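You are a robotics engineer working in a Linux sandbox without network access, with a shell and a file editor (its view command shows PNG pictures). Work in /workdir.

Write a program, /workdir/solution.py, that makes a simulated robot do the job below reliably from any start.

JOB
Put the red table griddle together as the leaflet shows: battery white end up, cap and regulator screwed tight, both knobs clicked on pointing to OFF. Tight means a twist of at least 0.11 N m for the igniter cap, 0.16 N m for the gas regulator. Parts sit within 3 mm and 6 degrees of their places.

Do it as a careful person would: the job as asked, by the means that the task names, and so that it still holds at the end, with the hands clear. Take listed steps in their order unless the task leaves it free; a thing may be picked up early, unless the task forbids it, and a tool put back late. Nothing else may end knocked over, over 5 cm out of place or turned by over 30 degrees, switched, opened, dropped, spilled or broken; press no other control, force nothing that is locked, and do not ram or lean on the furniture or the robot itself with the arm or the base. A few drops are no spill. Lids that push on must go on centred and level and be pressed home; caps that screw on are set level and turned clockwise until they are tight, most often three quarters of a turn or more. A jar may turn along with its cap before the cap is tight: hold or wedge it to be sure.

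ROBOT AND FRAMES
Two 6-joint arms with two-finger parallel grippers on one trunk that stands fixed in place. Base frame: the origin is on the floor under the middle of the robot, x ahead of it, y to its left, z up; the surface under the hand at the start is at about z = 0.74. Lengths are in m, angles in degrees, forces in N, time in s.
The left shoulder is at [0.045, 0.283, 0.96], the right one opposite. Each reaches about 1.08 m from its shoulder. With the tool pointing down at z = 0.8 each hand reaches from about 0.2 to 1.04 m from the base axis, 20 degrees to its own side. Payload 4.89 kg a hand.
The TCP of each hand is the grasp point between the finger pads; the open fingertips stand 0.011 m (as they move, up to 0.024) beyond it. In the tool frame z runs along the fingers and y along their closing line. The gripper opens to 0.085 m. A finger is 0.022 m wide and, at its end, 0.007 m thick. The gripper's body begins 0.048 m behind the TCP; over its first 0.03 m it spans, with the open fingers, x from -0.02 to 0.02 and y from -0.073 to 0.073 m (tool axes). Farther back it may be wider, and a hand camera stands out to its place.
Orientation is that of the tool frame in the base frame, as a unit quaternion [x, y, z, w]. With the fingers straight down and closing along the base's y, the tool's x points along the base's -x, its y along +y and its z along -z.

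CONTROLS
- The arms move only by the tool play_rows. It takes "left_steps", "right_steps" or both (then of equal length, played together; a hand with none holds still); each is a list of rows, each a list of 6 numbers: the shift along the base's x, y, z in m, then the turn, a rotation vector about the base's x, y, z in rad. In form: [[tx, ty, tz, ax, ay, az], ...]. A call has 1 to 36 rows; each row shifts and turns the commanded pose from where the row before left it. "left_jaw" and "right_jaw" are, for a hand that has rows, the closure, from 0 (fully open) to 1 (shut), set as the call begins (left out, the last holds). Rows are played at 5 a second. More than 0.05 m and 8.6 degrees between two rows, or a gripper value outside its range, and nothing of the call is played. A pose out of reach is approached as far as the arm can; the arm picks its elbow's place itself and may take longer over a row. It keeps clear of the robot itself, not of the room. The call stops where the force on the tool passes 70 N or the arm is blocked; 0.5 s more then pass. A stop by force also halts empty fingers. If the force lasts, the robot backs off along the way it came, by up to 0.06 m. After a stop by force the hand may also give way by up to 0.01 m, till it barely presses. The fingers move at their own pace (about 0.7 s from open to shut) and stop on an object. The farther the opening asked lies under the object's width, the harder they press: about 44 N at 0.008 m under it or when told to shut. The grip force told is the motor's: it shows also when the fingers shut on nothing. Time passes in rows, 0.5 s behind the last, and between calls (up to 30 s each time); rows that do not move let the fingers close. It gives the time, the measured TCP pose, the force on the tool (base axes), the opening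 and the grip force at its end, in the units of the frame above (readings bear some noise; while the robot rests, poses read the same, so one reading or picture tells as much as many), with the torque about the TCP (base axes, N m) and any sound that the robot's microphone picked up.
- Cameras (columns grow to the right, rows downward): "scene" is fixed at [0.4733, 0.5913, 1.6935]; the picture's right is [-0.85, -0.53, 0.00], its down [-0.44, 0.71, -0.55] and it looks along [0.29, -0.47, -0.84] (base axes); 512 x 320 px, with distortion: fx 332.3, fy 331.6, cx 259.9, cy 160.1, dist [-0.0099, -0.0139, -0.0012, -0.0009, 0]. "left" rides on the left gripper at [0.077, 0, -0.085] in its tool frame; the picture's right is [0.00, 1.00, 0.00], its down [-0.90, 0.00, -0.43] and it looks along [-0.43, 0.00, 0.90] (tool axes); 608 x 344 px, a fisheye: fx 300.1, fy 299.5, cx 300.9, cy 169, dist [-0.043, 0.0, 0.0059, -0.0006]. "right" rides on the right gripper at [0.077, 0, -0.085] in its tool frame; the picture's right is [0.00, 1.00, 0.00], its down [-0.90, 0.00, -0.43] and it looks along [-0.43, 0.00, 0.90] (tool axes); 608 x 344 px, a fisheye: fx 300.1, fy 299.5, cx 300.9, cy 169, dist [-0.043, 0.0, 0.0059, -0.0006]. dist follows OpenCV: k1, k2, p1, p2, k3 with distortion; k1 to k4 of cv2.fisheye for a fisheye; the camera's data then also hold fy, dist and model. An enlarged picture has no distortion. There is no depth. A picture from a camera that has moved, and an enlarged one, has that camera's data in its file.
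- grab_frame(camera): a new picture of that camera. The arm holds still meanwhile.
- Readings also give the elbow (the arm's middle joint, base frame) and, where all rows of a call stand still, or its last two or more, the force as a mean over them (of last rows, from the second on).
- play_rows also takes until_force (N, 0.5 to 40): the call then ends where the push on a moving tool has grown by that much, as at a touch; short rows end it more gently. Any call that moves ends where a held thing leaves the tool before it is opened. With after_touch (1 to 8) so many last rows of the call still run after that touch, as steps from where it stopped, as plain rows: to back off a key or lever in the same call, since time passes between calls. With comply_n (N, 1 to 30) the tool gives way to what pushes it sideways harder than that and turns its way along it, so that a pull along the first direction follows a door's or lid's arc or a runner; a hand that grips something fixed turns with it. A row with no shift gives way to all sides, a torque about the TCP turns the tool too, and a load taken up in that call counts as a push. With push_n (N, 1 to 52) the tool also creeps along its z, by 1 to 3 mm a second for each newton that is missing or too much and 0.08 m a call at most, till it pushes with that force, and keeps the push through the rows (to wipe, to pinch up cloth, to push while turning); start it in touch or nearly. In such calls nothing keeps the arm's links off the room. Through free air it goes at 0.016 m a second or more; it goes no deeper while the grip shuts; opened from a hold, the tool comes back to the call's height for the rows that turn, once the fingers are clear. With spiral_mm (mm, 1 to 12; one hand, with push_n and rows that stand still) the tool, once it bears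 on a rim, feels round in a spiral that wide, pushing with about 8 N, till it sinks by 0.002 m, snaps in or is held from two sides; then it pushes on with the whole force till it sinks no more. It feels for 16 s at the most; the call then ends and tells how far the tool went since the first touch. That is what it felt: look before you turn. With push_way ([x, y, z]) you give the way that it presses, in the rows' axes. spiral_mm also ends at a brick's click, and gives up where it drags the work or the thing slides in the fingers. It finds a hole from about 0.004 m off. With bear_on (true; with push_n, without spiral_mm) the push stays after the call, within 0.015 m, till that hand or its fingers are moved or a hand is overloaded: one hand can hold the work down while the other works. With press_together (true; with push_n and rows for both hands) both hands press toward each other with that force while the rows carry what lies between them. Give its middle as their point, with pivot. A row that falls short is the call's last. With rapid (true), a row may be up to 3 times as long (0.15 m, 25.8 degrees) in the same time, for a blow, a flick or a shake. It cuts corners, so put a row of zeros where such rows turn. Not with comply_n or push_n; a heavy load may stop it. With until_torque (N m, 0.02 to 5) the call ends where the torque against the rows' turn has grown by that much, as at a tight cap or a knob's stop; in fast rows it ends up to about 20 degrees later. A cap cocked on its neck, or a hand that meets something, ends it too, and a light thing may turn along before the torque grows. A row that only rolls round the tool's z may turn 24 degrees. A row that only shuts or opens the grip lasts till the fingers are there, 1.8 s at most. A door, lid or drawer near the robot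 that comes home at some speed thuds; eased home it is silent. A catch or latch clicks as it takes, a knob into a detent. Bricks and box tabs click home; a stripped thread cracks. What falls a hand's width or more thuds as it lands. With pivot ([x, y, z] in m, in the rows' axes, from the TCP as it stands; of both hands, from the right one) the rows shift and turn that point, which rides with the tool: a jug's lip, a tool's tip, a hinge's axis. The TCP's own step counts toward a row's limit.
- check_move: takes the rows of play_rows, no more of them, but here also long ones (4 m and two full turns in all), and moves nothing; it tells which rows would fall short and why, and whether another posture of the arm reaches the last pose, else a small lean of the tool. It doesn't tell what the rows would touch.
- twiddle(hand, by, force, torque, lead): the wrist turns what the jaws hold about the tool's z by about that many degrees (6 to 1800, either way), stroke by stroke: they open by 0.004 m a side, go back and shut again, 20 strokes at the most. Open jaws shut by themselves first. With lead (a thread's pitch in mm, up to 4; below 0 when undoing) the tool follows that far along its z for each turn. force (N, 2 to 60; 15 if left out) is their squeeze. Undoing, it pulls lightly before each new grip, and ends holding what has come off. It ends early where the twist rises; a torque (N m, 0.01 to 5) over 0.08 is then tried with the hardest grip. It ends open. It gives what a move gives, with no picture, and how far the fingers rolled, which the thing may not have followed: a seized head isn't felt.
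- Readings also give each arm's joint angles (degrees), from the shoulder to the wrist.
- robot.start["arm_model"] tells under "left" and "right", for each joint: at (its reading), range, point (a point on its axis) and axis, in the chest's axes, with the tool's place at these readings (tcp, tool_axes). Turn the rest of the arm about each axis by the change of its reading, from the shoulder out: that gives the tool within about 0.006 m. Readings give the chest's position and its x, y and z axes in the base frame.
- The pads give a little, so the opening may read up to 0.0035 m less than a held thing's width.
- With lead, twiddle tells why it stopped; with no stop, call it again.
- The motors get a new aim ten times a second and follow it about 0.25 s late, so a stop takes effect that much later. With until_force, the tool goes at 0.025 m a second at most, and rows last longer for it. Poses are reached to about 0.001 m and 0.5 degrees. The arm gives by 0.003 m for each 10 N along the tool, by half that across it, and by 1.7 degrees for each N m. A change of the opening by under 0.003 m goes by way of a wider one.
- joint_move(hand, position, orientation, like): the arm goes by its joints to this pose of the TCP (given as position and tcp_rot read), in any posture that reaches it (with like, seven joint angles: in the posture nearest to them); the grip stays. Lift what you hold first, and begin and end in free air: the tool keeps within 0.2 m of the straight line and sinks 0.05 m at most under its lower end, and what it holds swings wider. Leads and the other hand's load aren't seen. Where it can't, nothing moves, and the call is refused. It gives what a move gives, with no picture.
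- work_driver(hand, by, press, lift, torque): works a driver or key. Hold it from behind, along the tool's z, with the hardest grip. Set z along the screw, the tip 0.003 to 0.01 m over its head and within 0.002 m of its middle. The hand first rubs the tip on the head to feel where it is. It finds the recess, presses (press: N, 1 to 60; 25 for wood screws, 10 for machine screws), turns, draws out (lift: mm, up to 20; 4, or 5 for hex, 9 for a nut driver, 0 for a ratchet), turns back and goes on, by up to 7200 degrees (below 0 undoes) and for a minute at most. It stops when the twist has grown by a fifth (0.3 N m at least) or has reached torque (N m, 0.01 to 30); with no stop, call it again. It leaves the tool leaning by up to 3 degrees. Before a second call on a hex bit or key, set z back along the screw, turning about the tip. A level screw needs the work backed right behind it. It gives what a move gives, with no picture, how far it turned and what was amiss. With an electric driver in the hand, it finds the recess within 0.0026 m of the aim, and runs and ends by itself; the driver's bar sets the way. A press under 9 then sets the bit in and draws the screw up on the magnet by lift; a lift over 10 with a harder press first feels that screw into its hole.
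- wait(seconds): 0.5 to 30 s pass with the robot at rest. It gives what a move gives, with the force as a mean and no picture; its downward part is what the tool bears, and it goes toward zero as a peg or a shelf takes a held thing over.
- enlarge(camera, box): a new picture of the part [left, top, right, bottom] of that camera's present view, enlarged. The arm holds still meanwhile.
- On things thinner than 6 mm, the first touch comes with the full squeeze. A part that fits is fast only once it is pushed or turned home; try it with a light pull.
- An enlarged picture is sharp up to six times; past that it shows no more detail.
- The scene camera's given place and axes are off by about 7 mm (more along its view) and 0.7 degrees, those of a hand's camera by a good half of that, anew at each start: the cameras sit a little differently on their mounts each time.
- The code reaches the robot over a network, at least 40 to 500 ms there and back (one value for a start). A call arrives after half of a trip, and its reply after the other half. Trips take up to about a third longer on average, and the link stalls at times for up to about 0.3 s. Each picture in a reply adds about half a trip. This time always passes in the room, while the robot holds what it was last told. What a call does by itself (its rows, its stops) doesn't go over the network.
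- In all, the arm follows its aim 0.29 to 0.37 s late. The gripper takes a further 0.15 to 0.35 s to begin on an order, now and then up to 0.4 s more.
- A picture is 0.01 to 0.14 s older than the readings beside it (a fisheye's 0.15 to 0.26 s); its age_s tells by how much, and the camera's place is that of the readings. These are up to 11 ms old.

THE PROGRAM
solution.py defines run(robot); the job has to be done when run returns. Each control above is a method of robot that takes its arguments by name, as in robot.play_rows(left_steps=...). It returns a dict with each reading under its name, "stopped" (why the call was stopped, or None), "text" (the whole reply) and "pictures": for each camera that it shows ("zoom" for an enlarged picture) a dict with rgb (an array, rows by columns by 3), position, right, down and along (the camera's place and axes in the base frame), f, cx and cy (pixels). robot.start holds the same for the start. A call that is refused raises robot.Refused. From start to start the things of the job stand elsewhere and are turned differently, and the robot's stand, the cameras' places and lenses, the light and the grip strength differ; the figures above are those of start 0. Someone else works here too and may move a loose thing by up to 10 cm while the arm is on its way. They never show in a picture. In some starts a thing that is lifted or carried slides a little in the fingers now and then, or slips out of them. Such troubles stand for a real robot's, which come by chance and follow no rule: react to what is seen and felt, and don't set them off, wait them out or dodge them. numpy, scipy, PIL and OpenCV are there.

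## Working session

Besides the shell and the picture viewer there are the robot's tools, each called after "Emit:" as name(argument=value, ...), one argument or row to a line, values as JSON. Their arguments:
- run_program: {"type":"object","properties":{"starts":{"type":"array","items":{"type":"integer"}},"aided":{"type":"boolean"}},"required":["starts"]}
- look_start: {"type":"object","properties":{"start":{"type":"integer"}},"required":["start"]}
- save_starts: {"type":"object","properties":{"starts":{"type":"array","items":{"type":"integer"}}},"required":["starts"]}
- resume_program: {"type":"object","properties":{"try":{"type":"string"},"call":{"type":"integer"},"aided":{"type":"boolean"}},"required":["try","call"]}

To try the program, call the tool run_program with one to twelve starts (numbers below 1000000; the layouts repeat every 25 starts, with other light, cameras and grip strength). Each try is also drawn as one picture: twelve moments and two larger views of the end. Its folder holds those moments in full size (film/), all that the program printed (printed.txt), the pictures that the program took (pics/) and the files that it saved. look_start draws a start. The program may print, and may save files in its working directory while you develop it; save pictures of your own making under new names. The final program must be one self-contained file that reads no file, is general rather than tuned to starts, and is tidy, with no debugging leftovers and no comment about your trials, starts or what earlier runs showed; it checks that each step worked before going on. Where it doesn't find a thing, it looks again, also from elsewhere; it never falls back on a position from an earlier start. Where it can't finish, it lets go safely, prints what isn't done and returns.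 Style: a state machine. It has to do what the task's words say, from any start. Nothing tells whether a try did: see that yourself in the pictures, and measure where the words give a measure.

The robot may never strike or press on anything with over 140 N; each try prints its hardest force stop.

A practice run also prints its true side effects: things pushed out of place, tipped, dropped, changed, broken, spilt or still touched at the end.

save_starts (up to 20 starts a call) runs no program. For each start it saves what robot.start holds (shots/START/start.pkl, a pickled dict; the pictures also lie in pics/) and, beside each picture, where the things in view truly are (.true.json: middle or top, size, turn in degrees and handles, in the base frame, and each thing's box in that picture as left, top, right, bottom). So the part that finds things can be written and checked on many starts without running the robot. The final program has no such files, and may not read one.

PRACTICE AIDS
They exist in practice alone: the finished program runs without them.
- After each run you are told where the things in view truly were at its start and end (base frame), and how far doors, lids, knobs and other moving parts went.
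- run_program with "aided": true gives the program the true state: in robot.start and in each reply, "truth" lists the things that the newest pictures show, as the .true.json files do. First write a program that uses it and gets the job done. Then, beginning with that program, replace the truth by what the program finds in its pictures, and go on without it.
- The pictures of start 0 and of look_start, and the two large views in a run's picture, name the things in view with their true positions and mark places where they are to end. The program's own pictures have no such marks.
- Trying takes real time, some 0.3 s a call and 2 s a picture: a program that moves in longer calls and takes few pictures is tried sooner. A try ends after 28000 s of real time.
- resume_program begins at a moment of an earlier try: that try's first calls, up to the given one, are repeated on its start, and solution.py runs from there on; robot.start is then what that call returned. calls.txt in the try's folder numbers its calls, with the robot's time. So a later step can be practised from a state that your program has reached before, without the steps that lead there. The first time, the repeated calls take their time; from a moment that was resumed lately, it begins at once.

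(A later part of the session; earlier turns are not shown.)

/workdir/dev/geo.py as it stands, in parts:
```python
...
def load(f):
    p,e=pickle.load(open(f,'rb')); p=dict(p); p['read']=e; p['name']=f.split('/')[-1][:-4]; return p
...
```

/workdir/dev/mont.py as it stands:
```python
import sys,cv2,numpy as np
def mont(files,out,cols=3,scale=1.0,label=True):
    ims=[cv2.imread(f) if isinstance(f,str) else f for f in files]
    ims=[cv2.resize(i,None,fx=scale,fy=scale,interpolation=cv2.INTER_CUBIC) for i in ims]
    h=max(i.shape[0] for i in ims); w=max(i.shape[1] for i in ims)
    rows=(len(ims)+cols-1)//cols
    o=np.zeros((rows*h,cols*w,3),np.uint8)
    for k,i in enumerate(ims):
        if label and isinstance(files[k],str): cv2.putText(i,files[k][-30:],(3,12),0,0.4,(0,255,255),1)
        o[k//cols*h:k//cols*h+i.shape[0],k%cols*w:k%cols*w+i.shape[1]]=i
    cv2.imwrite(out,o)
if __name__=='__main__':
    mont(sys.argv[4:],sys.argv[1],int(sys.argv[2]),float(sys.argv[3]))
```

Emit:
run_program(
  starts=[0,1,2,3,4,5,6,7,8,9,10,11],
  aided=true,
)

```text
start 0: the program ran to its end; ended at 44 s after 30 calls; force stops 0; side effects: none; picture: runs/012_start0/film.png
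truly, at the start (base frame, m): table griddle body middle [0.84, 0.076, 0.781], turned -87.0 degrees; burner tube middle [0.78, -0.115, 0.749], turned -90.0 degrees; burner tube middle [0.774, -0.185, 0.749], turned -92.0 degrees; igniter battery middle [0.899, -0.192, 0.771], turned -94.0 degrees; short wind guard middle [0.886, 0.366, 0.772], turned -93.0 degrees; short wind guard middle [0.926, 0.364, 0.772], turned -93.0 degrees; long wind guard middle [0.966, 0.361, 0.772], turned -93.0 degrees; drip cup middle [1.0, -0.214, 0.76], turned -90.0 degrees; small cooking plate middle [0.736, 0.441, 0.759], turned -93.0 degrees; control knob middle [0.787, -0.248, 0.75], turned -86.0 degrees; control knob middle [0.731, -0.345, 0.75], turned -88.0 degrees; igniter cap middle [0.94, -0.247, 0.75], turned -98.0 degrees; gas regulator middle [0.937, -0.323, 0.765], turned -85.0 degrees; battery holder middle [0.899, -0.192, 0.75], turned -94.0 degrees; orange napkin middle [0.725, -0.641, 0.746]
truly, at the end (base frame, m): table griddle body middle [0.84, 0.076, 0.781], turned -87.0 degrees; burner tube middle [0.78, -0.115, 0.749], turned -90.0 degrees; burner tube middle [0.774, -0.185, 0.749], turned -92.0 degrees; igniter battery middle [0.899, -0.192, 0.771], turned -94.0 degrees; short wind guard middle [0.886, 0.366, 0.772], turned -93.0 degrees; short wind guard middle [0.926, 0.364, 0.772], turned -93.0 degrees; long wind guard middle [0.966, 0.361, 0.772], turned -93.0 degrees; drip cup middle [1.0, -0.214, 0.76], turned -90.0 degrees; small cooking plate middle [0.736, 0.441, 0.759], turned -93.0 degrees; control knob middle [0.787, -0.248, 0.75], turned -86.0 degrees; control knob middle [0.731, -0.345, 0.75], turned -88.0 degrees; igniter cap middle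 [0.94, -0.247, 0.75], turned -98.0 degrees; gas regulator middle [0.937, -0.323, 0.765], turned -85.0 degrees; guard block middle [0.926, 0.364, 0.75], turned -93.0 degrees; battery holder middle [0.899, -0.192, 0.75], turned -94.0 degrees; orange napkin middle [0.725, -0.641, 0.746]
clock 43.3

start 1: the program ran to its end; ended at 36 s after 30 calls; force stops 0; side effects: none; picture: runs/012_start1/film.png
truly, at the start (base frame, m): table griddle body middle [0.856, 0.089, 0.781], turned -92.0 degrees; burner tube middle [0.738, -0.109, 0.749], turned -94.0 degrees; burner tube middle [0.695, -0.167, 0.749], turned -89.0 degrees; igniter battery middle [0.89, -0.148, 0.771], turned -122.0 degrees; short wind guard middle [0.92, 0.394, 0.772], turned -81.0 degrees; short wind guard middle [0.959, 0.401, 0.772], turned -81.0 degrees; long wind guard middle [0.999, 0.407, 0.772], turned -81.0 degrees; drip cup middle [0.909, -0.303, 0.76], turned -84.0 degrees; small cooking plate middle [0.752, 0.426, 0.759], turned -89.0 degrees; control knob middle [0.747, -0.235, 0.75], turned -56.0 degrees; control knob middle [0.715, -0.314, 0.75], turned -154.0 degrees; igniter cap middle [0.864, -0.237, 0.75], turned -62.0 degrees; gas regulator middle [0.843, -0.34, 0.765], turned -73.0 degrees; battery holder middle [0.89, -0.148, 0.75], turned -122.0 degrees
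truly, at the end (base frame, m): table griddle body middle [0.856, 0.089, 0.781], turned -92.0 degrees; burner tube middle [0.738, -0.109, 0.749], turned -94.0 degrees; burner tube middle [0.695, -0.167, 0.749], turned -89.0 degrees; igniter battery middle [0.89, -0.148, 0.771], turned -122.0 degrees; short wind guard middle [0.92, 0.394, 0.772], turned -81.0 degrees; short wind guard middle [0.959, 0.401, 0.772], turned -81.0 degrees; long wind guard middle [0.999, 0.407, 0.772], turned -81.0 degrees; drip cup middle [0.909, -0.303, 0.76], turned -84.0 degrees; small cooking plate middle [0.752, 0.426, 0.759], turned -89.0 degrees; control knob middle [0.747, -0.235, 0.75], turned -56.0 degrees; control knob middle [0.715, -0.314, 0.75], turned -154.0 degrees; igniter cap middle [0.864, -0.237, 0.75], turned -62.0 degrees; gas regulator middle [0.843, -0.34, 0.765], turned -73.0 degrees; orange napkin middle [0.725, -0.641, 0.746]; guard block middle [0.959, 0.401, 0.75], turned -81.0 degrees; battery holder middle [0.89, -0.148, 0.75], turned -122.0 degrees
clock 35.5

start 2: the program ran to its end; ended at 34 s after 30 calls; force stops 0; side effects: none; picture: runs/012_start2/film.png
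truly, at the start (base frame, m): table griddle body middle [0.875, 0.084, 0.781], turned -88.0 degrees; burner tube middle [0.774, -0.122, 0.749], turned -94.0 degrees; burner tube middle [0.69, -0.175, 0.749], turned -90.0 degrees; igniter battery middle [0.929, -0.148, 0.771], turned -93.0 degrees; short wind guard middle [0.93, 0.368, 0.772], turned -80.0 degrees; short wind guard middle [0.969, 0.375, 0.772], turned -80.0 degrees; long wind guard middle [1.009, 0.382, 0.772], turned -80.0 degrees; drip cup middle [1.016, -0.238, 0.76], turned -59.0 degrees; small cooking plate middle [0.743, 0.463, 0.759], turned -92.0 degrees; control knob middle [0.751, -0.231, 0.75], turned -48.0 degrees; control knob middle [0.676, -0.289, 0.75], turned -137.0 degrees; igniter cap middle [0.91, -0.229, 0.75], turned -88.0 degrees; gas regulator middle [0.847, -0.36, 0.765], turned -89.0 degrees; guard block middle [0.969, 0.375, 0.75], turned -80.0 degrees
truly, at the end (base frame, m): table griddle body middle [0.875, 0.084, 0.781], turned -88.0 degrees; burner tube middle [0.774, -0.122, 0.749], turned -94.0 degrees; burner tube middle [0.69, -0.175, 0.749], turned -90.0 degrees; igniter battery middle [0.929, -0.148, 0.771], turned -93.0 degrees; short wind guard middle [0.93, 0.368, 0.772], turned -80.0 degrees; short wind guard middle [0.969, 0.375, 0.772], turned -80.0 degrees; long wind guard middle [1.009, 0.382, 0.772], turned -80.0 degrees; drip cup middle [1.016, -0.238, 0.76], turned -59.0 degrees; small cooking plate middle [0.743, 0.463, 0.759], turned -92.0 degrees; control knob middle [0.751, -0.231, 0.75], turned -48.0 degrees; control knob middle [0.676, -0.289, 0.75], turned -137.0 degrees; igniter cap middle [0.91, -0.229, 0.75], turned -88.0 degrees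; gas regulator middle [0.847, -0.36, 0.765], turned -89.0 degrees; orange napkin middle [0.725, -0.641, 0.746]; guard block middle [0.969, 0.375, 0.75], turned -80.0 degrees
clock 34.1

start 3: the program ran to its end; ended at 40 s after 30 calls; force stops 0; side effects: none; picture: runs/012_start3/film.png
truly, at the start (base frame, m): table griddle body middle [0.859, 0.101, 0.781], turned -87.0 degrees; burner tube middle [0.727, -0.089, 0.749], turned -87.0 degrees; burner tube middle [0.72, -0.152, 0.749], turned -93.0 degrees; igniter battery middle [0.901, -0.153, 0.771], turned -66.0 degrees; short wind guard middle [0.938, 0.428, 0.772], turned -96.0 degrees; short wind guard middle [0.978, 0.424, 0.772], turned -96.0 degrees; long wind guard middle [1.018, 0.42, 0.772], turned -96.0 degrees; drip cup middle [1.023, -0.165, 0.76], turned -100.0 degrees; small cooking plate middle [0.735, 0.428, 0.759], turned -97.0 degrees; control knob middle [0.693, -0.213, 0.75], turned -56.0 degrees; control knob middle [0.774, -0.351, 0.75], turned -113.0 degrees; igniter cap middle [0.758, -0.267, 0.75], turned -115.0 degrees; gas regulator middle [0.867, -0.345, 0.765], turned -95.0 degrees; battery holder middle [0.901, -0.153, 0.75], turned -66.0 degrees
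truly, at the end (base frame, m): table griddle body middle [0.859, 0.101, 0.781], turned -87.0 degrees; burner tube middle [0.727, -0.089, 0.749], turned -87.0 degrees; burner tube middle [0.72, -0.152, 0.749], turned -93.0 degrees; igniter battery middle [0.901, -0.153, 0.771], turned -66.0 degrees; short wind guard middle [0.938, 0.428, 0.772], turned -96.0 degrees; short wind guard middle [0.978, 0.424, 0.772], turned -96.0 degrees; long wind guard middle [1.018, 0.42, 0.772], turned -96.0 degrees; drip cup middle [1.023, -0.165, 0.76], turned -100.0 degrees; small cooking plate middle [0.735, 0.428, 0.759], turned -97.0 degrees; control knob middle [0.693, -0.213, 0.75], turned -56.0 degrees; control knob middle [0.774, -0.351, 0.75], turned -113.0 degrees; igniter cap middle [0.758, -0.267, 0.75], turned -115.0 degrees; gas regulator middle [0.867, -0.345, 0.765], turned -95.0 degrees; orange napkin middle [0.725, -0.641, 0.746]; battery holder middle [0.901, -0.153, 0.75], turned -66.0 degrees; guard block middle [0.978, 0.424, 0.75], turned -96.0 degrees
clock 40.1

start 4: the program ran to its end; ended at 34 s after 30 calls; force stops 0; side effects: none; picture: runs/012_start4/film.png
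truly, at the start (base frame, m): table griddle body middle [0.779, 0.079, 0.781], turned -87.0 degrees; burner tube middle [0.804, -0.118, 0.749], turned -94.0 degrees; burner tube middle [0.74, -0.182, 0.749], turned -90.0 degrees; igniter battery middle [0.94, -0.173, 0.771], turned -90.0 degrees; short wind guard middle [0.92, 0.435, 0.772], turned -106.0 degrees; short wind guard middle [0.958, 0.424, 0.772], turned -106.0 degrees; long wind guard middle [0.996, 0.413, 0.772], turned -106.0 degrees; drip cup middle [0.976, -0.279, 0.76], turned -109.0 degrees; small cooking plate middle [0.748, 0.407, 0.759], turned -89.0 degrees; control knob middle [0.674, -0.261, 0.75], turned -69.0 degrees; control knob middle [0.735, -0.33, 0.75], turned -85.0 degrees; igniter cap middle [0.872, -0.171, 0.75], turned -69.0 degrees; gas regulator middle [0.897, -0.312, 0.765], turned -97.0 degrees
truly, at the end (base frame, m): table griddle body middle [0.779, 0.079, 0.781], turned -87.0 degrees; burner tube middle [0.804, -0.118, 0.749], turned -94.0 degrees; burner tube middle [0.74, -0.182, 0.749], turned -90.0 degrees; igniter battery middle [0.94, -0.173, 0.771], turned -90.0 degrees; short wind guard middle [0.92, 0.435, 0.772], turned -106.0 degrees; short wind guard middle [0.958, 0.424, 0.772], turned -106.0 degrees; long wind guard middle [0.996, 0.413, 0.772], turned -106.0 degrees; drip cup middle [0.976, -0.279, 0.76], turned -109.0 degrees; small cooking plate middle [0.748, 0.407, 0.759], turned -89.0 degrees; control knob middle [0.674, -0.261, 0.75], turned -69.0 degrees; control knob middle [0.735, -0.33, 0.75], turned -85.0 degrees; igniter cap middle [0.872, -0.171, 0.75], turned -69.0 degrees; gas regulator middle [0.897, -0.312, 0.765], turned -97.0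 degrees; orange napkin middle [0.725, -0.641, 0.746]; guard block middle [0.958, 0.424, 0.75], turned -106.0 degrees
clock 34.2

start 5: the program ran to its end; ended at 29 s after 30 calls; force stops 0; side effects: none; picture: runs/012_start5/film.png
truly, at the start (base frame, m): table griddle body middle [0.799, 0.092, 0.781], turned -91.0 degrees; burner tube middle [0.763, -0.119, 0.749], turned -89.0 degrees; burner tube middle [0.758, -0.172, 0.749], turned -89.0 degrees; igniter battery middle [0.907, -0.187, 0.771], turned -94.0 degrees; short wind guard middle [0.922, 0.411, 0.772], turned -103.0 degrees; short wind guard middle [0.961, 0.403, 0.772], turned -103.0 degrees; long wind guard middle [1.001, 0.394, 0.772], turned -103.0 degrees; drip cup middle [0.999, -0.168, 0.76], turned -73.0 degrees; small cooking plate middle [0.74, 0.437, 0.759], turned -92.0 degrees; control knob middle [0.755, -0.24, 0.75], turned -38.0 degrees; control knob middle [0.643, -0.231, 0.75], turned -110.0 degrees; igniter cap middle [0.848, -0.24, 0.75], turned -113.0 degrees; gas regulator middle [0.862, -0.324, 0.765], turned -107.0 degrees; battery holder middle [0.907, -0.187, 0.75], turned -94.0 degrees
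truly, at the end (base frame, m): table griddle body middle [0.799, 0.092, 0.781], turned -91.0 degrees; burner tube middle [0.763, -0.119, 0.749], turned -89.0 degrees; burner tube middle [0.758, -0.172, 0.749], turned -89.0 degrees; igniter battery middle [0.907, -0.187, 0.771], turned -94.0 degrees; short wind guard middle [0.922, 0.411, 0.772], turned -103.0 degrees; short wind guard middle [0.961, 0.403, 0.772], turned -103.0 degrees; long wind guard middle [1.001, 0.394, 0.772], turned -103.0 degrees; drip cup middle [0.999, -0.168, 0.76], turned -73.0 degrees; small cooking plate middle [0.74, 0.437, 0.759], turned -92.0 degrees; control knob middle [0.755, -0.24, 0.75], turned -38.0 degrees; control knob middle [0.643, -0.231, 0.75], turned -110.0 degrees; igniter cap middle [0.848, -0.24, 0.75], turned -113.0 degrees; gas regulator middle [0.862, -0.324, 0.765], turned -107.0 degrees; battery holder middle [0.907, -0.187, 0.75], turned -94.0 degrees; orange napkin middle [0.725, -0.641, 0.746]; guard block middle [0.961, 0.403, 0.75], turned -103.0 degrees
clock 29.4

start 6: the program ran to its end; ended at 41 s after 30 calls; force stops 0; side effects: none; picture: runs/012_start6/film.png
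truly, at the start (base frame, m): table griddle body middle [0.882, 0.077, 0.781], turned -89.0 degrees; burner tube middle [0.784, -0.111, 0.749], turned -94.0 degrees; burner tube middle [0.703, -0.165, 0.749], turned -91.0 degrees; igniter battery middle [0.919, -0.153, 0.771], turned -71.0 degrees; short wind guard middle [0.946, 0.4, 0.772], turned -86.0 degrees; short wind guard middle [0.986, 0.403, 0.772], turned -86.0 degrees; long wind guard middle [1.026, 0.406, 0.772], turned -86.0 degrees; drip cup middle [0.921, -0.227, 0.76], turned -92.0 degrees; small cooking plate middle [0.749, 0.431, 0.759], turned -88.0 degrees; control knob middle [0.65, -0.25, 0.75], turned -91.0 degrees; control knob middle [0.709, -0.356, 0.75], turned -122.0 degrees; igniter cap middle [0.823, -0.182, 0.75], turned -111.0 degrees; gas regulator middle [0.843, -0.34, 0.765], turned -117.0 degrees; orange napkin middle [0.725, -0.641, 0.746]; battery holder middle [0.919, -0.153, 0.75], turned -71.0 degrees; blue tea towel middle [0.922, -0.641, 0.749]
truly, at the end (base frame, m): table griddle body middle [0.882, 0.077, 0.781], turned -89.0 degrees; burner tube middle [0.784, -0.111, 0.749], turned -94.0 degrees; burner tube middle [0.703, -0.165, 0.749], turned -91.0 degrees; igniter battery middle [0.919, -0.153, 0.771], turned -71.0 degrees; short wind guard middle [0.946, 0.4, 0.772], turned -86.0 degrees; short wind guard middle [0.986, 0.403, 0.772], turned -86.0 degrees; long wind guard middle [1.026, 0.406, 0.772], turned -86.0 degrees; drip cup middle [0.921, -0.227, 0.76], turned -92.0 degrees; small cooking plate middle [0.749, 0.431, 0.759], turned -88.0 degrees; control knob middle [0.65, -0.25, 0.75], turned -91.0 degrees; control knob middle [0.709, -0.356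, 0.75], turned -122.0 degrees; igniter cap middle [0.823, -0.182, 0.75], turned -111.0 degrees; gas regulator middle [0.843, -0.34, 0.765], turned -117.0 degrees; orange napkin middle [0.725, -0.641, 0.746]
clock 40.9

start 7: the program ran to its end; ended at 33 s after 30 calls; force stops 0; side effects: none; picture: runs/012_start7/film.png
truly, at the start (base frame, m): table griddle body middle [0.81, 0.092, 0.781], turned -91.0 degrees; burner tube middle [0.738, -0.124, 0.749], turned -88.0 degrees; burner tube middle [0.747, -0.169, 0.749], turned -90.0 degrees; igniter battery middle [0.893, -0.109, 0.771], turned -101.0 degrees; short wind guard middle [0.896, 0.438, 0.772], turned -87.0 degrees; short wind guard middle [0.936, 0.44, 0.772], turned -87.0 degrees; long wind guard middle [0.976, 0.442, 0.772], turned -87.0 degrees; drip cup middle [0.983, -0.269, 0.76], turned -71.0 degrees; small cooking plate middle [0.727, 0.44, 0.759], turned -91.0 degrees; control knob middle [0.778, -0.251, 0.75], turned -43.0 degrees; control knob middle [0.657, -0.265, 0.75], turned -135.0 degrees; igniter cap middle [0.894, -0.194, 0.75], turned -109.0 degrees; gas regulator middle [0.903, -0.351, 0.765], turned -78.0 degrees
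truly, at the end (base frame, m): table griddle body middle [0.81, 0.092, 0.781], turned -91.0 degrees; burner tube middle [0.738, -0.124, 0.749], turned -88.0 degrees; burner tube middle [0.747, -0.169, 0.749], turned -90.0 degrees; igniter battery middle [0.893, -0.109, 0.771], turned -101.0 degrees; short wind guard middle [0.896, 0.438, 0.772], turned -87.0 degrees; short wind guard middle [0.936, 0.44, 0.772], turned -87.0 degrees; long wind guard middle [0.976, 0.442, 0.772], turned -87.0 degrees; drip cup middle [0.983, -0.269, 0.76], turned -71.0 degrees; small cooking plate middle [0.727, 0.44, 0.759], turned -91.0 degrees; control knob middle [0.778, -0.251, 0.75], turned -43.0 degrees; control knob middle [0.657, -0.265, 0.75], turned -135.0 degrees; igniter cap middle [0.894, -0.194, 0.75], turned -109.0 degrees; gas regulator middle [0.903, -0.351, 0.765], turned -78.0 degrees; guard block middle [0.936, 0.44, 0.75], turned -87.0 degrees; orange napkin middle [0.725, -0.641, 0.746]
clock 32.9

start 8: the program ran to its end; ended at 35 s after 30 calls; force stops 0; side effects: none; picture: runs/012_start8/film.png
truly, at the start (base frame, m): table griddle body middle [0.791, 0.079, 0.781], turned -96.0 degrees; burner tube middle [0.756, -0.119, 0.749], turned -92.0 degrees; burner tube middle [0.775, -0.177, 0.749], turned -84.0 degrees; igniter battery middle [0.92, -0.18, 0.771], turned -89.0 degrees; short wind guard middle [0.927, 0.394, 0.772], turned -82.0 degrees; short wind guard middle [0.966, 0.399, 0.772], turned -82.0 degrees; long wind guard middle [1.006, 0.404, 0.772], turned -82.0 degrees; drip cup middle [0.983, -0.261, 0.76], turned -102.0 degrees; small cooking plate middle [0.722, 0.449, 0.759], turned -96.0 degrees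; control knob middle [0.649, -0.255, 0.75], turned -40.0 degrees; control knob middle [0.761, -0.344, 0.75], turned -143.0 degrees; igniter cap middle [0.775, -0.276, 0.75], turned -70.0 degrees; gas regulator middle [0.867, -0.307, 0.765], turned -89.0 degrees
truly, at the end (base frame, m): table griddle body middle [0.791, 0.079, 0.781], turned -96.0 degrees; burner tube middle [0.756, -0.119, 0.749], turned -92.0 degrees; burner tube middle [0.775, -0.177, 0.749], turned -84.0 degrees; igniter battery middle [0.92, -0.18, 0.771], turned -89.0 degrees; short wind guard middle [0.927, 0.394, 0.772], turned -82.0 degrees; short wind guard middle [0.966, 0.399, 0.772], turned -82.0 degrees; long wind guard middle [1.006, 0.404, 0.772], turned -82.0 degrees; drip cup middle [0.983, -0.261, 0.76], turned -102.0 degrees; small cooking plate middle [0.722, 0.449, 0.759], turned -96.0 degrees; control knob middle [0.649, -0.255, 0.75], turned -40.0 degrees; control knob middle [0.761, -0.344, 0.75], turned -143.0 degrees; igniter cap middle [0.775, -0.276, 0.75], turned -70.0 degrees; gas regulator middle [0.867, -0.307, 0.765], turned -89.0 degrees; orange napkin middle [0.725, -0.641, 0.746]; battery holder middle [0.92, -0.18, 0.75], turned -89.0 degrees; guard block middle [0.966, 0.399, 0.75], turned -82.0 degrees
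clock 35.0

start 9: the program ran to its end; ended at 39 s after 30 calls; force stops 0; side effects: none; picture: runs/012_start9/film.png
truly, at the start (base frame, m): table griddle body middle [0.8, 0.104, 0.781], turned -92.0 degrees; burner tube middle [0.788, -0.109, 0.749], turned -88.0 degrees; burner tube middle [0.799, -0.16, 0.749], turned -87.0 degrees; igniter battery middle [0.935, -0.112, 0.771], turned -100.0 degrees; short wind guard middle [0.882, 0.432, 0.772], turned -81.0 degrees; short wind guard middle [0.922, 0.438, 0.772], turned -81.0 degrees; long wind guard middle [0.961, 0.445, 0.772], turned -81.0 degrees; drip cup middle [0.937, -0.237, 0.76], turned -105.0 degrees; small cooking plate middle [0.727, 0.443, 0.759], turned -93.0 degrees; control knob middle [0.663, -0.201, 0.75], turned -60.0 degrees; control knob middle [0.662, -0.267, 0.75], turned -148.0 degrees; igniter cap middle [0.836, -0.285, 0.75], turned -89.0 degrees; gas regulator middle [0.87, -0.355, 0.765], turned -118.0 degrees; orange napkin middle [0.725, -0.641, 0.746]
truly, at the end (base frame, m): table griddle body middle [0.8, 0.104, 0.781], turned -92.0 degrees; burner tube middle [0.788, -0.109, 0.749], turned -88.0 degrees; burner tube middle [0.799, -0.16, 0.749], turned -87.0 degrees; igniter battery middle [0.935, -0.112, 0.771], turned -100.0 degrees; short wind guard middle [0.882, 0.432, 0.772], turned -81.0 degrees; short wind guard middle [0.922, 0.438, 0.772], turned -81.0 degrees; long wind guard middle [0.961, 0.445, 0.772], turned -81.0 degrees; drip cup middle [0.937, -0.237, 0.76], turned -105.0 degrees; small cooking plate middle [0.727, 0.443, 0.759], turned -93.0 degrees; control knob middle [0.663, -0.201, 0.75], turned -60.0 degrees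; control knob middle [0.662, -0.267, 0.75], turned -148.0 degrees; igniter cap middle [0.836, -0.285, 0.75], turned -89.0 degrees; gas regulator middle [0.87, -0.355, 0.765], turned -118.0 degrees; guard block middle [0.922, 0.438, 0.75], turned -81.0 degrees; orange napkin middle [0.725, -0.641, 0.746]
clock 38.9

start 10: the program ran to its end; ended at 38 s after 30 calls; force stops 0; side effects: none; picture: runs/012_start10/film.png
truly, at the start (base frame, m): table griddle body middle [0.868, 0.082, 0.781], turned -97.0 degrees; burner tube middle [0.775, -0.124, 0.749], turned -85.0 degrees; burner tube middle [0.758, -0.187, 0.749], turned -94.0 degrees; igniter battery middle [0.938, -0.172, 0.771], turned -77.0 degrees; short wind guard middle [0.879, 0.408, 0.772], turned -96.0 degrees; short wind guard middle [0.919, 0.404, 0.772], turned -96.0 degrees; long wind guard middle [0.958, 0.399, 0.772], turned -96.0 degrees; drip cup middle [1.015, -0.188, 0.76], turned -117.0 degrees; small cooking plate middle [0.725, 0.439, 0.759], turned -95.0 degrees; control knob middle [0.771, -0.244, 0.75], turned -63.0 degrees; control knob middle [0.707, -0.338, 0.75], turned -122.0 degrees; igniter cap middle [0.89, -0.252, 0.75], turned -74.0 degrees; gas regulator middle [0.837, -0.359, 0.765], turned -86.0 degrees; orange napkin middle [0.725, -0.641, 0.746]; battery holder middle [0.938, -0.172, 0.75], turned -77.0 degrees; blue tea towel middle [0.922, -0.641, 0.749]
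truly, at the end (base frame, m): table griddle body middle [0.868, 0.082, 0.781], turned -97.0 degrees; burner tube middle [0.775, -0.124, 0.749], turned -85.0 degrees; burner tube middle [0.758, -0.187, 0.749], turned -94.0 degrees; igniter battery middle [0.938, -0.172, 0.771], turned -77.0 degrees; short wind guard middle [0.879, 0.408, 0.772], turned -96.0 degrees; short wind guard middle [0.919, 0.404, 0.772], turned -96.0 degrees; long wind guard middle [0.958, 0.399, 0.772], turned -96.0 degrees; drip cup middle [1.015, -0.188, 0.76], turned -117.0 degrees; small cooking plate middle [0.725, 0.439, 0.759], turned -95.0 degrees; control knob middle [0.771, -0.244, 0.75], turned -63.0 degrees; control knob middle [0.707, -0.338, 0.75], turned -122.0 degrees; igniter cap middle [0.89, -0.252, 0.75], turned -74.0 degrees; gas regulator middle [0.837, -0.359, 0.765], turned -86.0 degrees; guard block middle [0.919, 0.404, 0.75], turned -96.0 degrees; orange napkin middle [0.725, -0.641, 0.746]
clock 37.9

start 11: the program ran to its end; ended at 31 s after 30 calls; force stops 0; side effects: none; picture: runs/012_start11/film.png
truly, at the start (base frame, m): table griddle body middle [0.812, 0.082, 0.781], turned -91.0 degrees; burner tube middle [0.712, -0.123, 0.749], turned -95.0 degrees; burner tube middle [0.755, -0.181, 0.749], turned -88.0 degrees; igniter battery middle [0.915, -0.128, 0.771], turned -85.0 degrees; short wind guard middle [0.926, 0.385, 0.772], turned -95.0 degrees; short wind guard middle [0.966, 0.381, 0.772], turned -95.0 degrees; long wind guard middle [1.005, 0.377, 0.772], turned -95.0 degrees; drip cup middle [0.995, -0.27, 0.76], turned -54.0 degrees; small cooking plate middle [0.728, 0.454, 0.759], turned -85.0 degrees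; control knob middle [0.734, -0.248, 0.75], turned -45.0 degrees; control knob middle [0.888, -0.302, 0.75], turned -91.0 degrees; igniter cap middle [0.792, -0.27, 0.75], turned -105.0 degrees; gas regulator middle [0.818, -0.331, 0.765], turned -89.0 degrees; guard block middle [0.966, 0.381, 0.75], turned -95.0 degrees
truly, at the end (base frame, m): table griddle body middle [0.812, 0.082, 0.781], turned -91.0 degrees; burner tube middle [0.712, -0.123, 0.749], turned -95.0 degrees; burner tube middle [0.755, -0.181, 0.749], turned -88.0 degrees; igniter battery middle [0.915, -0.128, 0.771], turned -85.0 degrees; short wind guard middle [0.926, 0.385, 0.772], turned -95.0 degrees; short wind guard middle [0.966, 0.381, 0.772], turned -95.0 degrees; long wind guard middle [1.005, 0.377, 0.772], turned -95.0 degrees; drip cup middle [0.995, -0.27, 0.76], turned -54.0 degrees; small cooking plate middle [0.728, 0.454, 0.759], turned -85.0 degrees; control knob middle [0.734, -0.248, 0.75], turned -45.0 degrees; control knob middle [0.888, -0.302, 0.75], turned -91.0 degrees; igniter cap middle [0.792, -0.27, 0.75], turned -105.0 degrees; gas regulator middle [0.818, -0.331, 0.765], turned -89.0 degrees; orange napkin middle [0.725, -0.641, 0.746]; guard block middle [0.966, 0.381, 0.75], turned -95.0 degrees
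clock 30.7
```

```bash
ls /workdir/runs
```

```text
002_start1
003_start0
004_start0
005_start0
006_start0
007_start0
008_start0
009_start0
010_start0
011_start0
012_start0
012_start1
012_start10
012_start11
012_start2
012_start3
012_start4
012_start5
012_start6
012_start7
012_start8
012_start9
```

```bash
cd /workdir/dev && ls -l --time-style=full-iso ../runs/012_start*/data.pkl | awk '{print $7,$9}' && cat > d12.py <<'E'
import pickle,numpy as np,cv2
from mont import mont
def data(s): return pickle.load(open(f'/workdir/runs/012_start{s}/data.pkl','rb'))
def get(s,name,h): return [d for d in data(s) if d['name']==name and d['hand']==h][0]
def nat(d): return d['pic']['rgb'][::-1,::-1,::-1].copy()
E
python3 - <<'E'
from d12 import *
mont([nat(get(s,'s1','right')) for s in range(12)],'m.png',3,1.0)
mont([nat(get(s,n,'left')) for s in range(6) for n in ('s1','s2')],'m2.png',3,1.0)
E
```

```text
19:25:07.936219215 ../runs/012_start0/data.pkl
19:24:52.148218671 ../runs/012_start1/data.pkl
19:26:01.124221048 ../runs/012_start10/data.pkl
19:24:52.972218699 ../runs/012_start11/data.pkl
19:25:59.060220977 ../runs/012_start2/data.pkl
19:25:36.192220189 ../runs/012_start3/data.pkl
19:26:00.800221037 ../runs/012_start4/data.pkl
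19:25:31.888220041 ../runs/012_start5/data.pkl
19:25:41.568220374 ../runs/012_start6/data.pkl
19:25:58.204220948 ../runs/012_start7/data.pkl
19:25:38.128220256 ../runs/012_start8/data.pkl
19:25:03.508219063 ../runs/012_start9/data.pkl
```

View /workdir/dev/m.png

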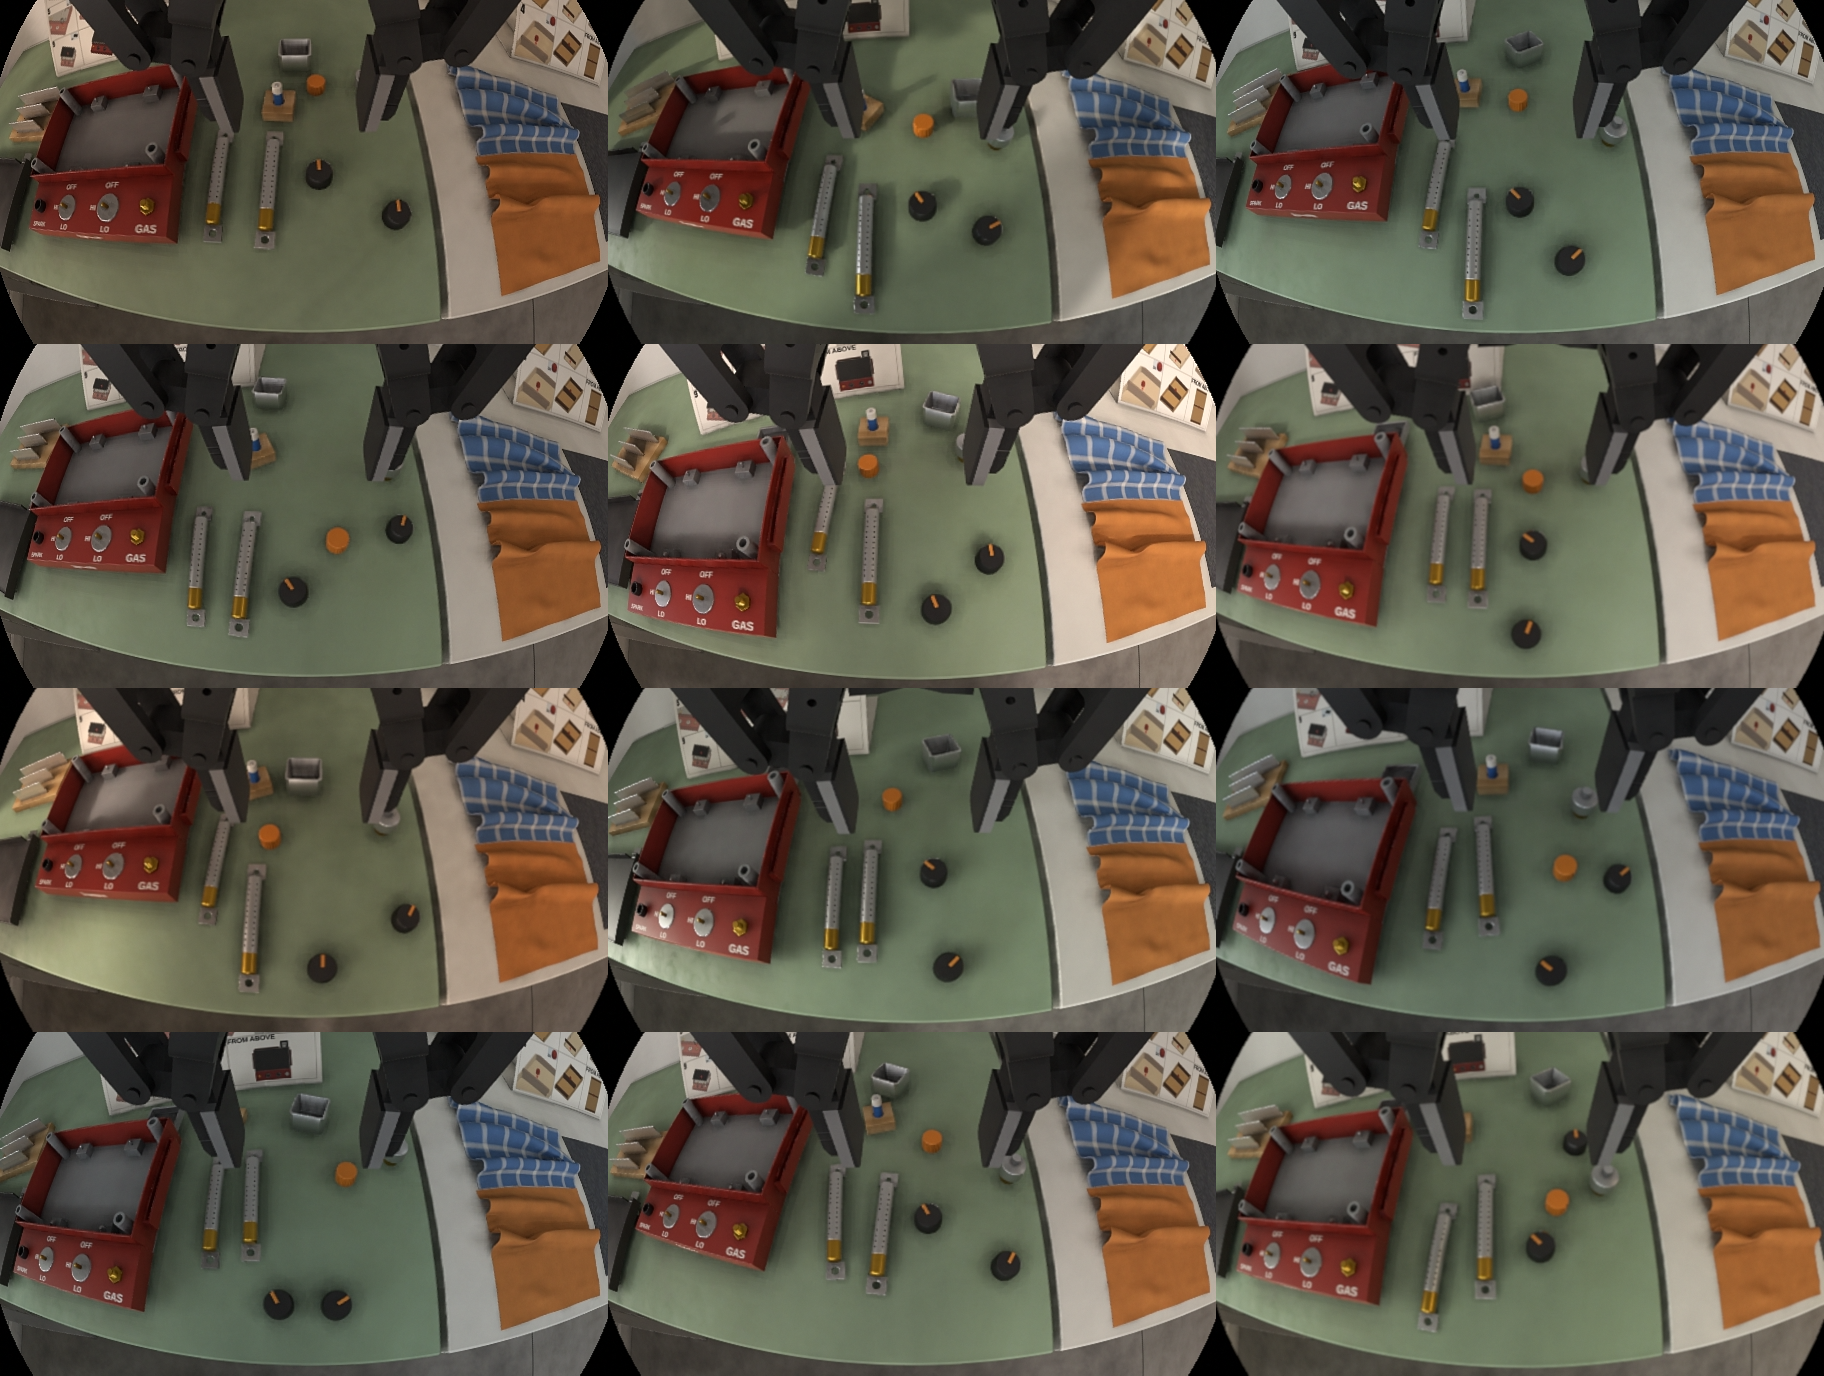

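View /workdir/dev/m2.png

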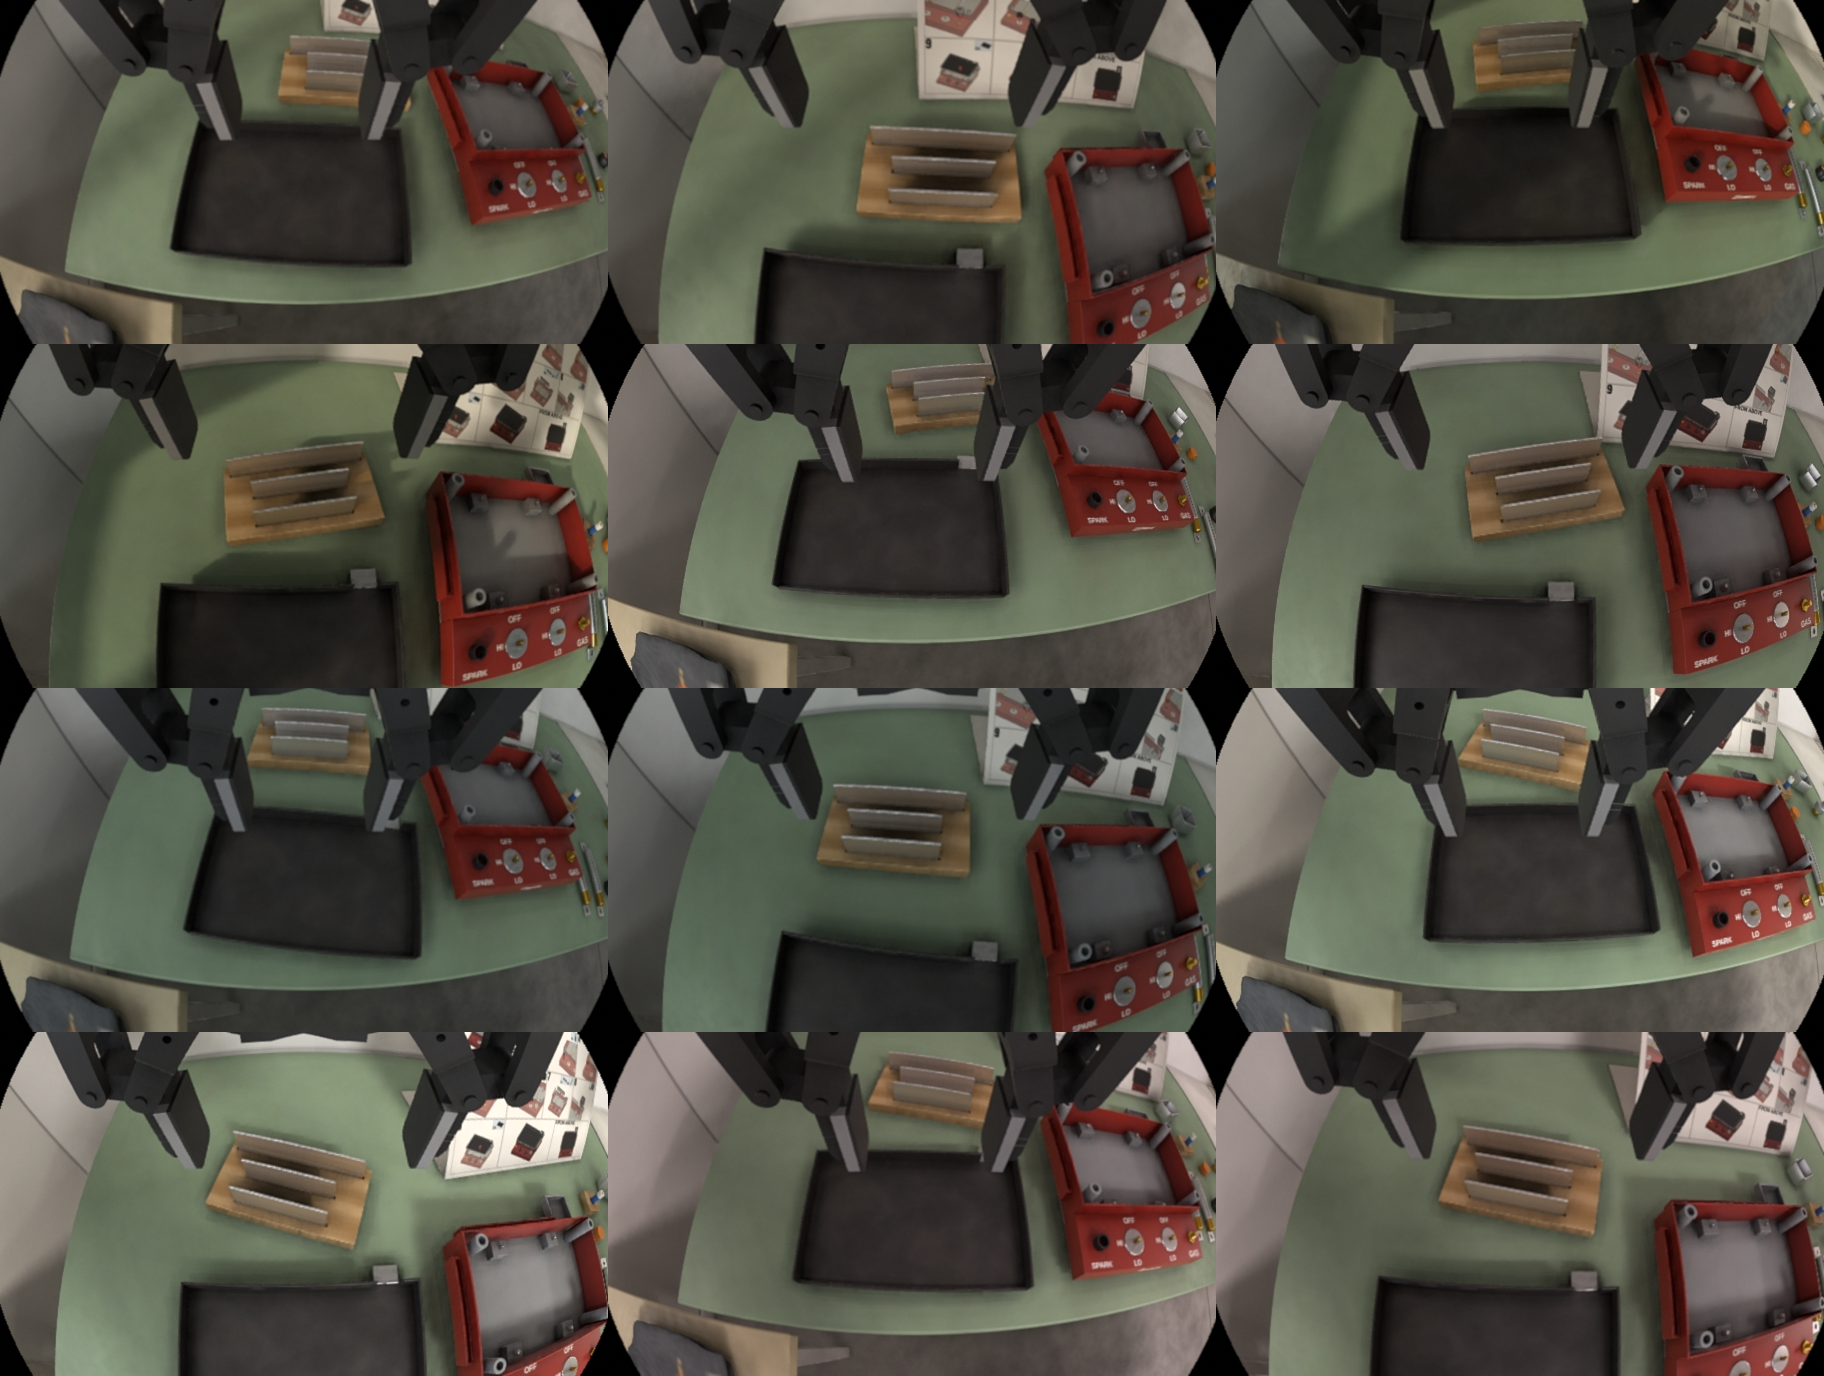

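```bash
cd /workdir/dev && python3 - <<'E'
from d12 import *
g=lambda d:np.clip(nat(d)*1.6,0,255).astype(np.uint8)
mont([g(get(s,n,h)) for s,h in ((0,'right'),(5,'left'),(8,'right')) for n in ('open','half')],'m.png',3,1.0)
for s in range(3):
  for n in ('open','half','s1','b0'):
    d=get(s,n,'right'); p=d['pic']; r=d['read']
    from scipy.spatial.transform import Rotation as Rot
    R=Rot.from_quat(r['right_tcp_rot']).as_matrix()
    print(s,n,np.round(R.T@(p['position']-r['right_position'])*1000,1),np.round(R.T@p['along'],4),np.round(R.T@p['right'],4),p['f'],p['cx'],p['cy'],r['right_gripper_width'])
print({k:v for k,v in p.items() if k!='rgb'})
print({k:v for k,v in get(0,'s1','right')['pic'].items() if k!='rgb'})
E
```

```text
0 open [ 75.7   1.1 -84.8] [-4.311e-01  5.000e-04  9.023e-01] [-9.e-04  1.e+00 -9.e-04] 395.2 303.6 296.4 0.0853
0 half [ 75.7   1.3 -84.8] [-4.308e-01  6.000e-04  9.025e-01] [-0.001   1.     -0.0011] 645.1 303.5 145.7 0.0511
0 s1 [ 75.7   1.3 -84.8] [-4.308e-01  6.000e-04  9.025e-01] [-0.001   1.     -0.0011] 300.1 300.9 169.0 0.0511
0 b0 [ 75.7   0.8 -84.4] [-0.4305  0.0022  0.9026] [-0.      1.     -0.0024] 395.2 303.6 296.4 0.0849
1 open [ 76.5  -0.6 -84.1] [-4.300e-01  7.000e-04  9.028e-01] [-7.e-04  1.e+00 -1.e-03] 395.2 303.6 296.4 0.0853
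1 half [ 76.7  -1.4 -84.2] [-4.295e-01  6.000e-04  9.031e-01] [-7.e-04  1.e+00 -1.e-03] 645.1 303.5 145.7 0.0511
1 s1 [ 76.7  -1.4 -84.1] [-4.295e-01  6.000e-04  9.031e-01] [-7.e-04  1.e+00 -1.e-03] 300.1 300.9 169.0 0.0511
1 b0 [ 76.2  -1.4 -84.3] [-0.4294  0.0035  0.903 ] [ 0.0011  1.     -0.0033] 395.2 303.6 296.4 0.0853
2 open [ 78.3   0.5 -84.4] [-0.4303 -0.001   0.9026] [-6.e-04  1.e+00  8.e-04] 395.2 303.6 296.4 0.0853
2 half [ 78.4  -0.1 -84.4] [-4.302e-01 -9.000e-04  9.027e-01] [-7.e-04  1.e+00  7.e-04] 645.1 303.5 145.7 0.0515
2 s1 [ 78.4  -0.1 -84.4] [-4.302e-01 -9.000e-04  9.027e-01] [-8.e-04  1.e+00  7.e-04] 300.1 300.9 169.0 0.0515
2 b0 [ 78.5   0.  -84.3] [-4.306e-01 -5.000e-04  9.025e-01] [3.e-04 1.e+00 7.e-04] 395.2 303.6 296.4 0.0853
{'position': array([0.6753, 0.084 , 1.0904]), 'right': array([0.0037, 1.    , 0.0014]), 'down': array([ 0.8682, -0.0038,  0.4962]), 'along': array([ 4.962e-01, -6.000e-04, -8.682e-01]), 'f': 395.2, 'cx': 303.6, 'cy': 296.4, 'age_s': 0.227}
{'position': array([ 0.6239, -0.228 ,  1.0948]), 'right': array([ 0.001 ,  1.    , -0.0029]), 'down': array([9.016e-01, 4.000e-04, 4.326e-01]), 'along': array([ 0.4326, -0.003 , -0.9016]), 'f': 300.1, 'cx': 300.9, 'cy': 169.0, 'fy': 299.5, 'dist': array([-0.043 ,  0.    ,  0.0059, -0.0006]), 'model': 'fisheye', 'age_s': 0.235}
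```

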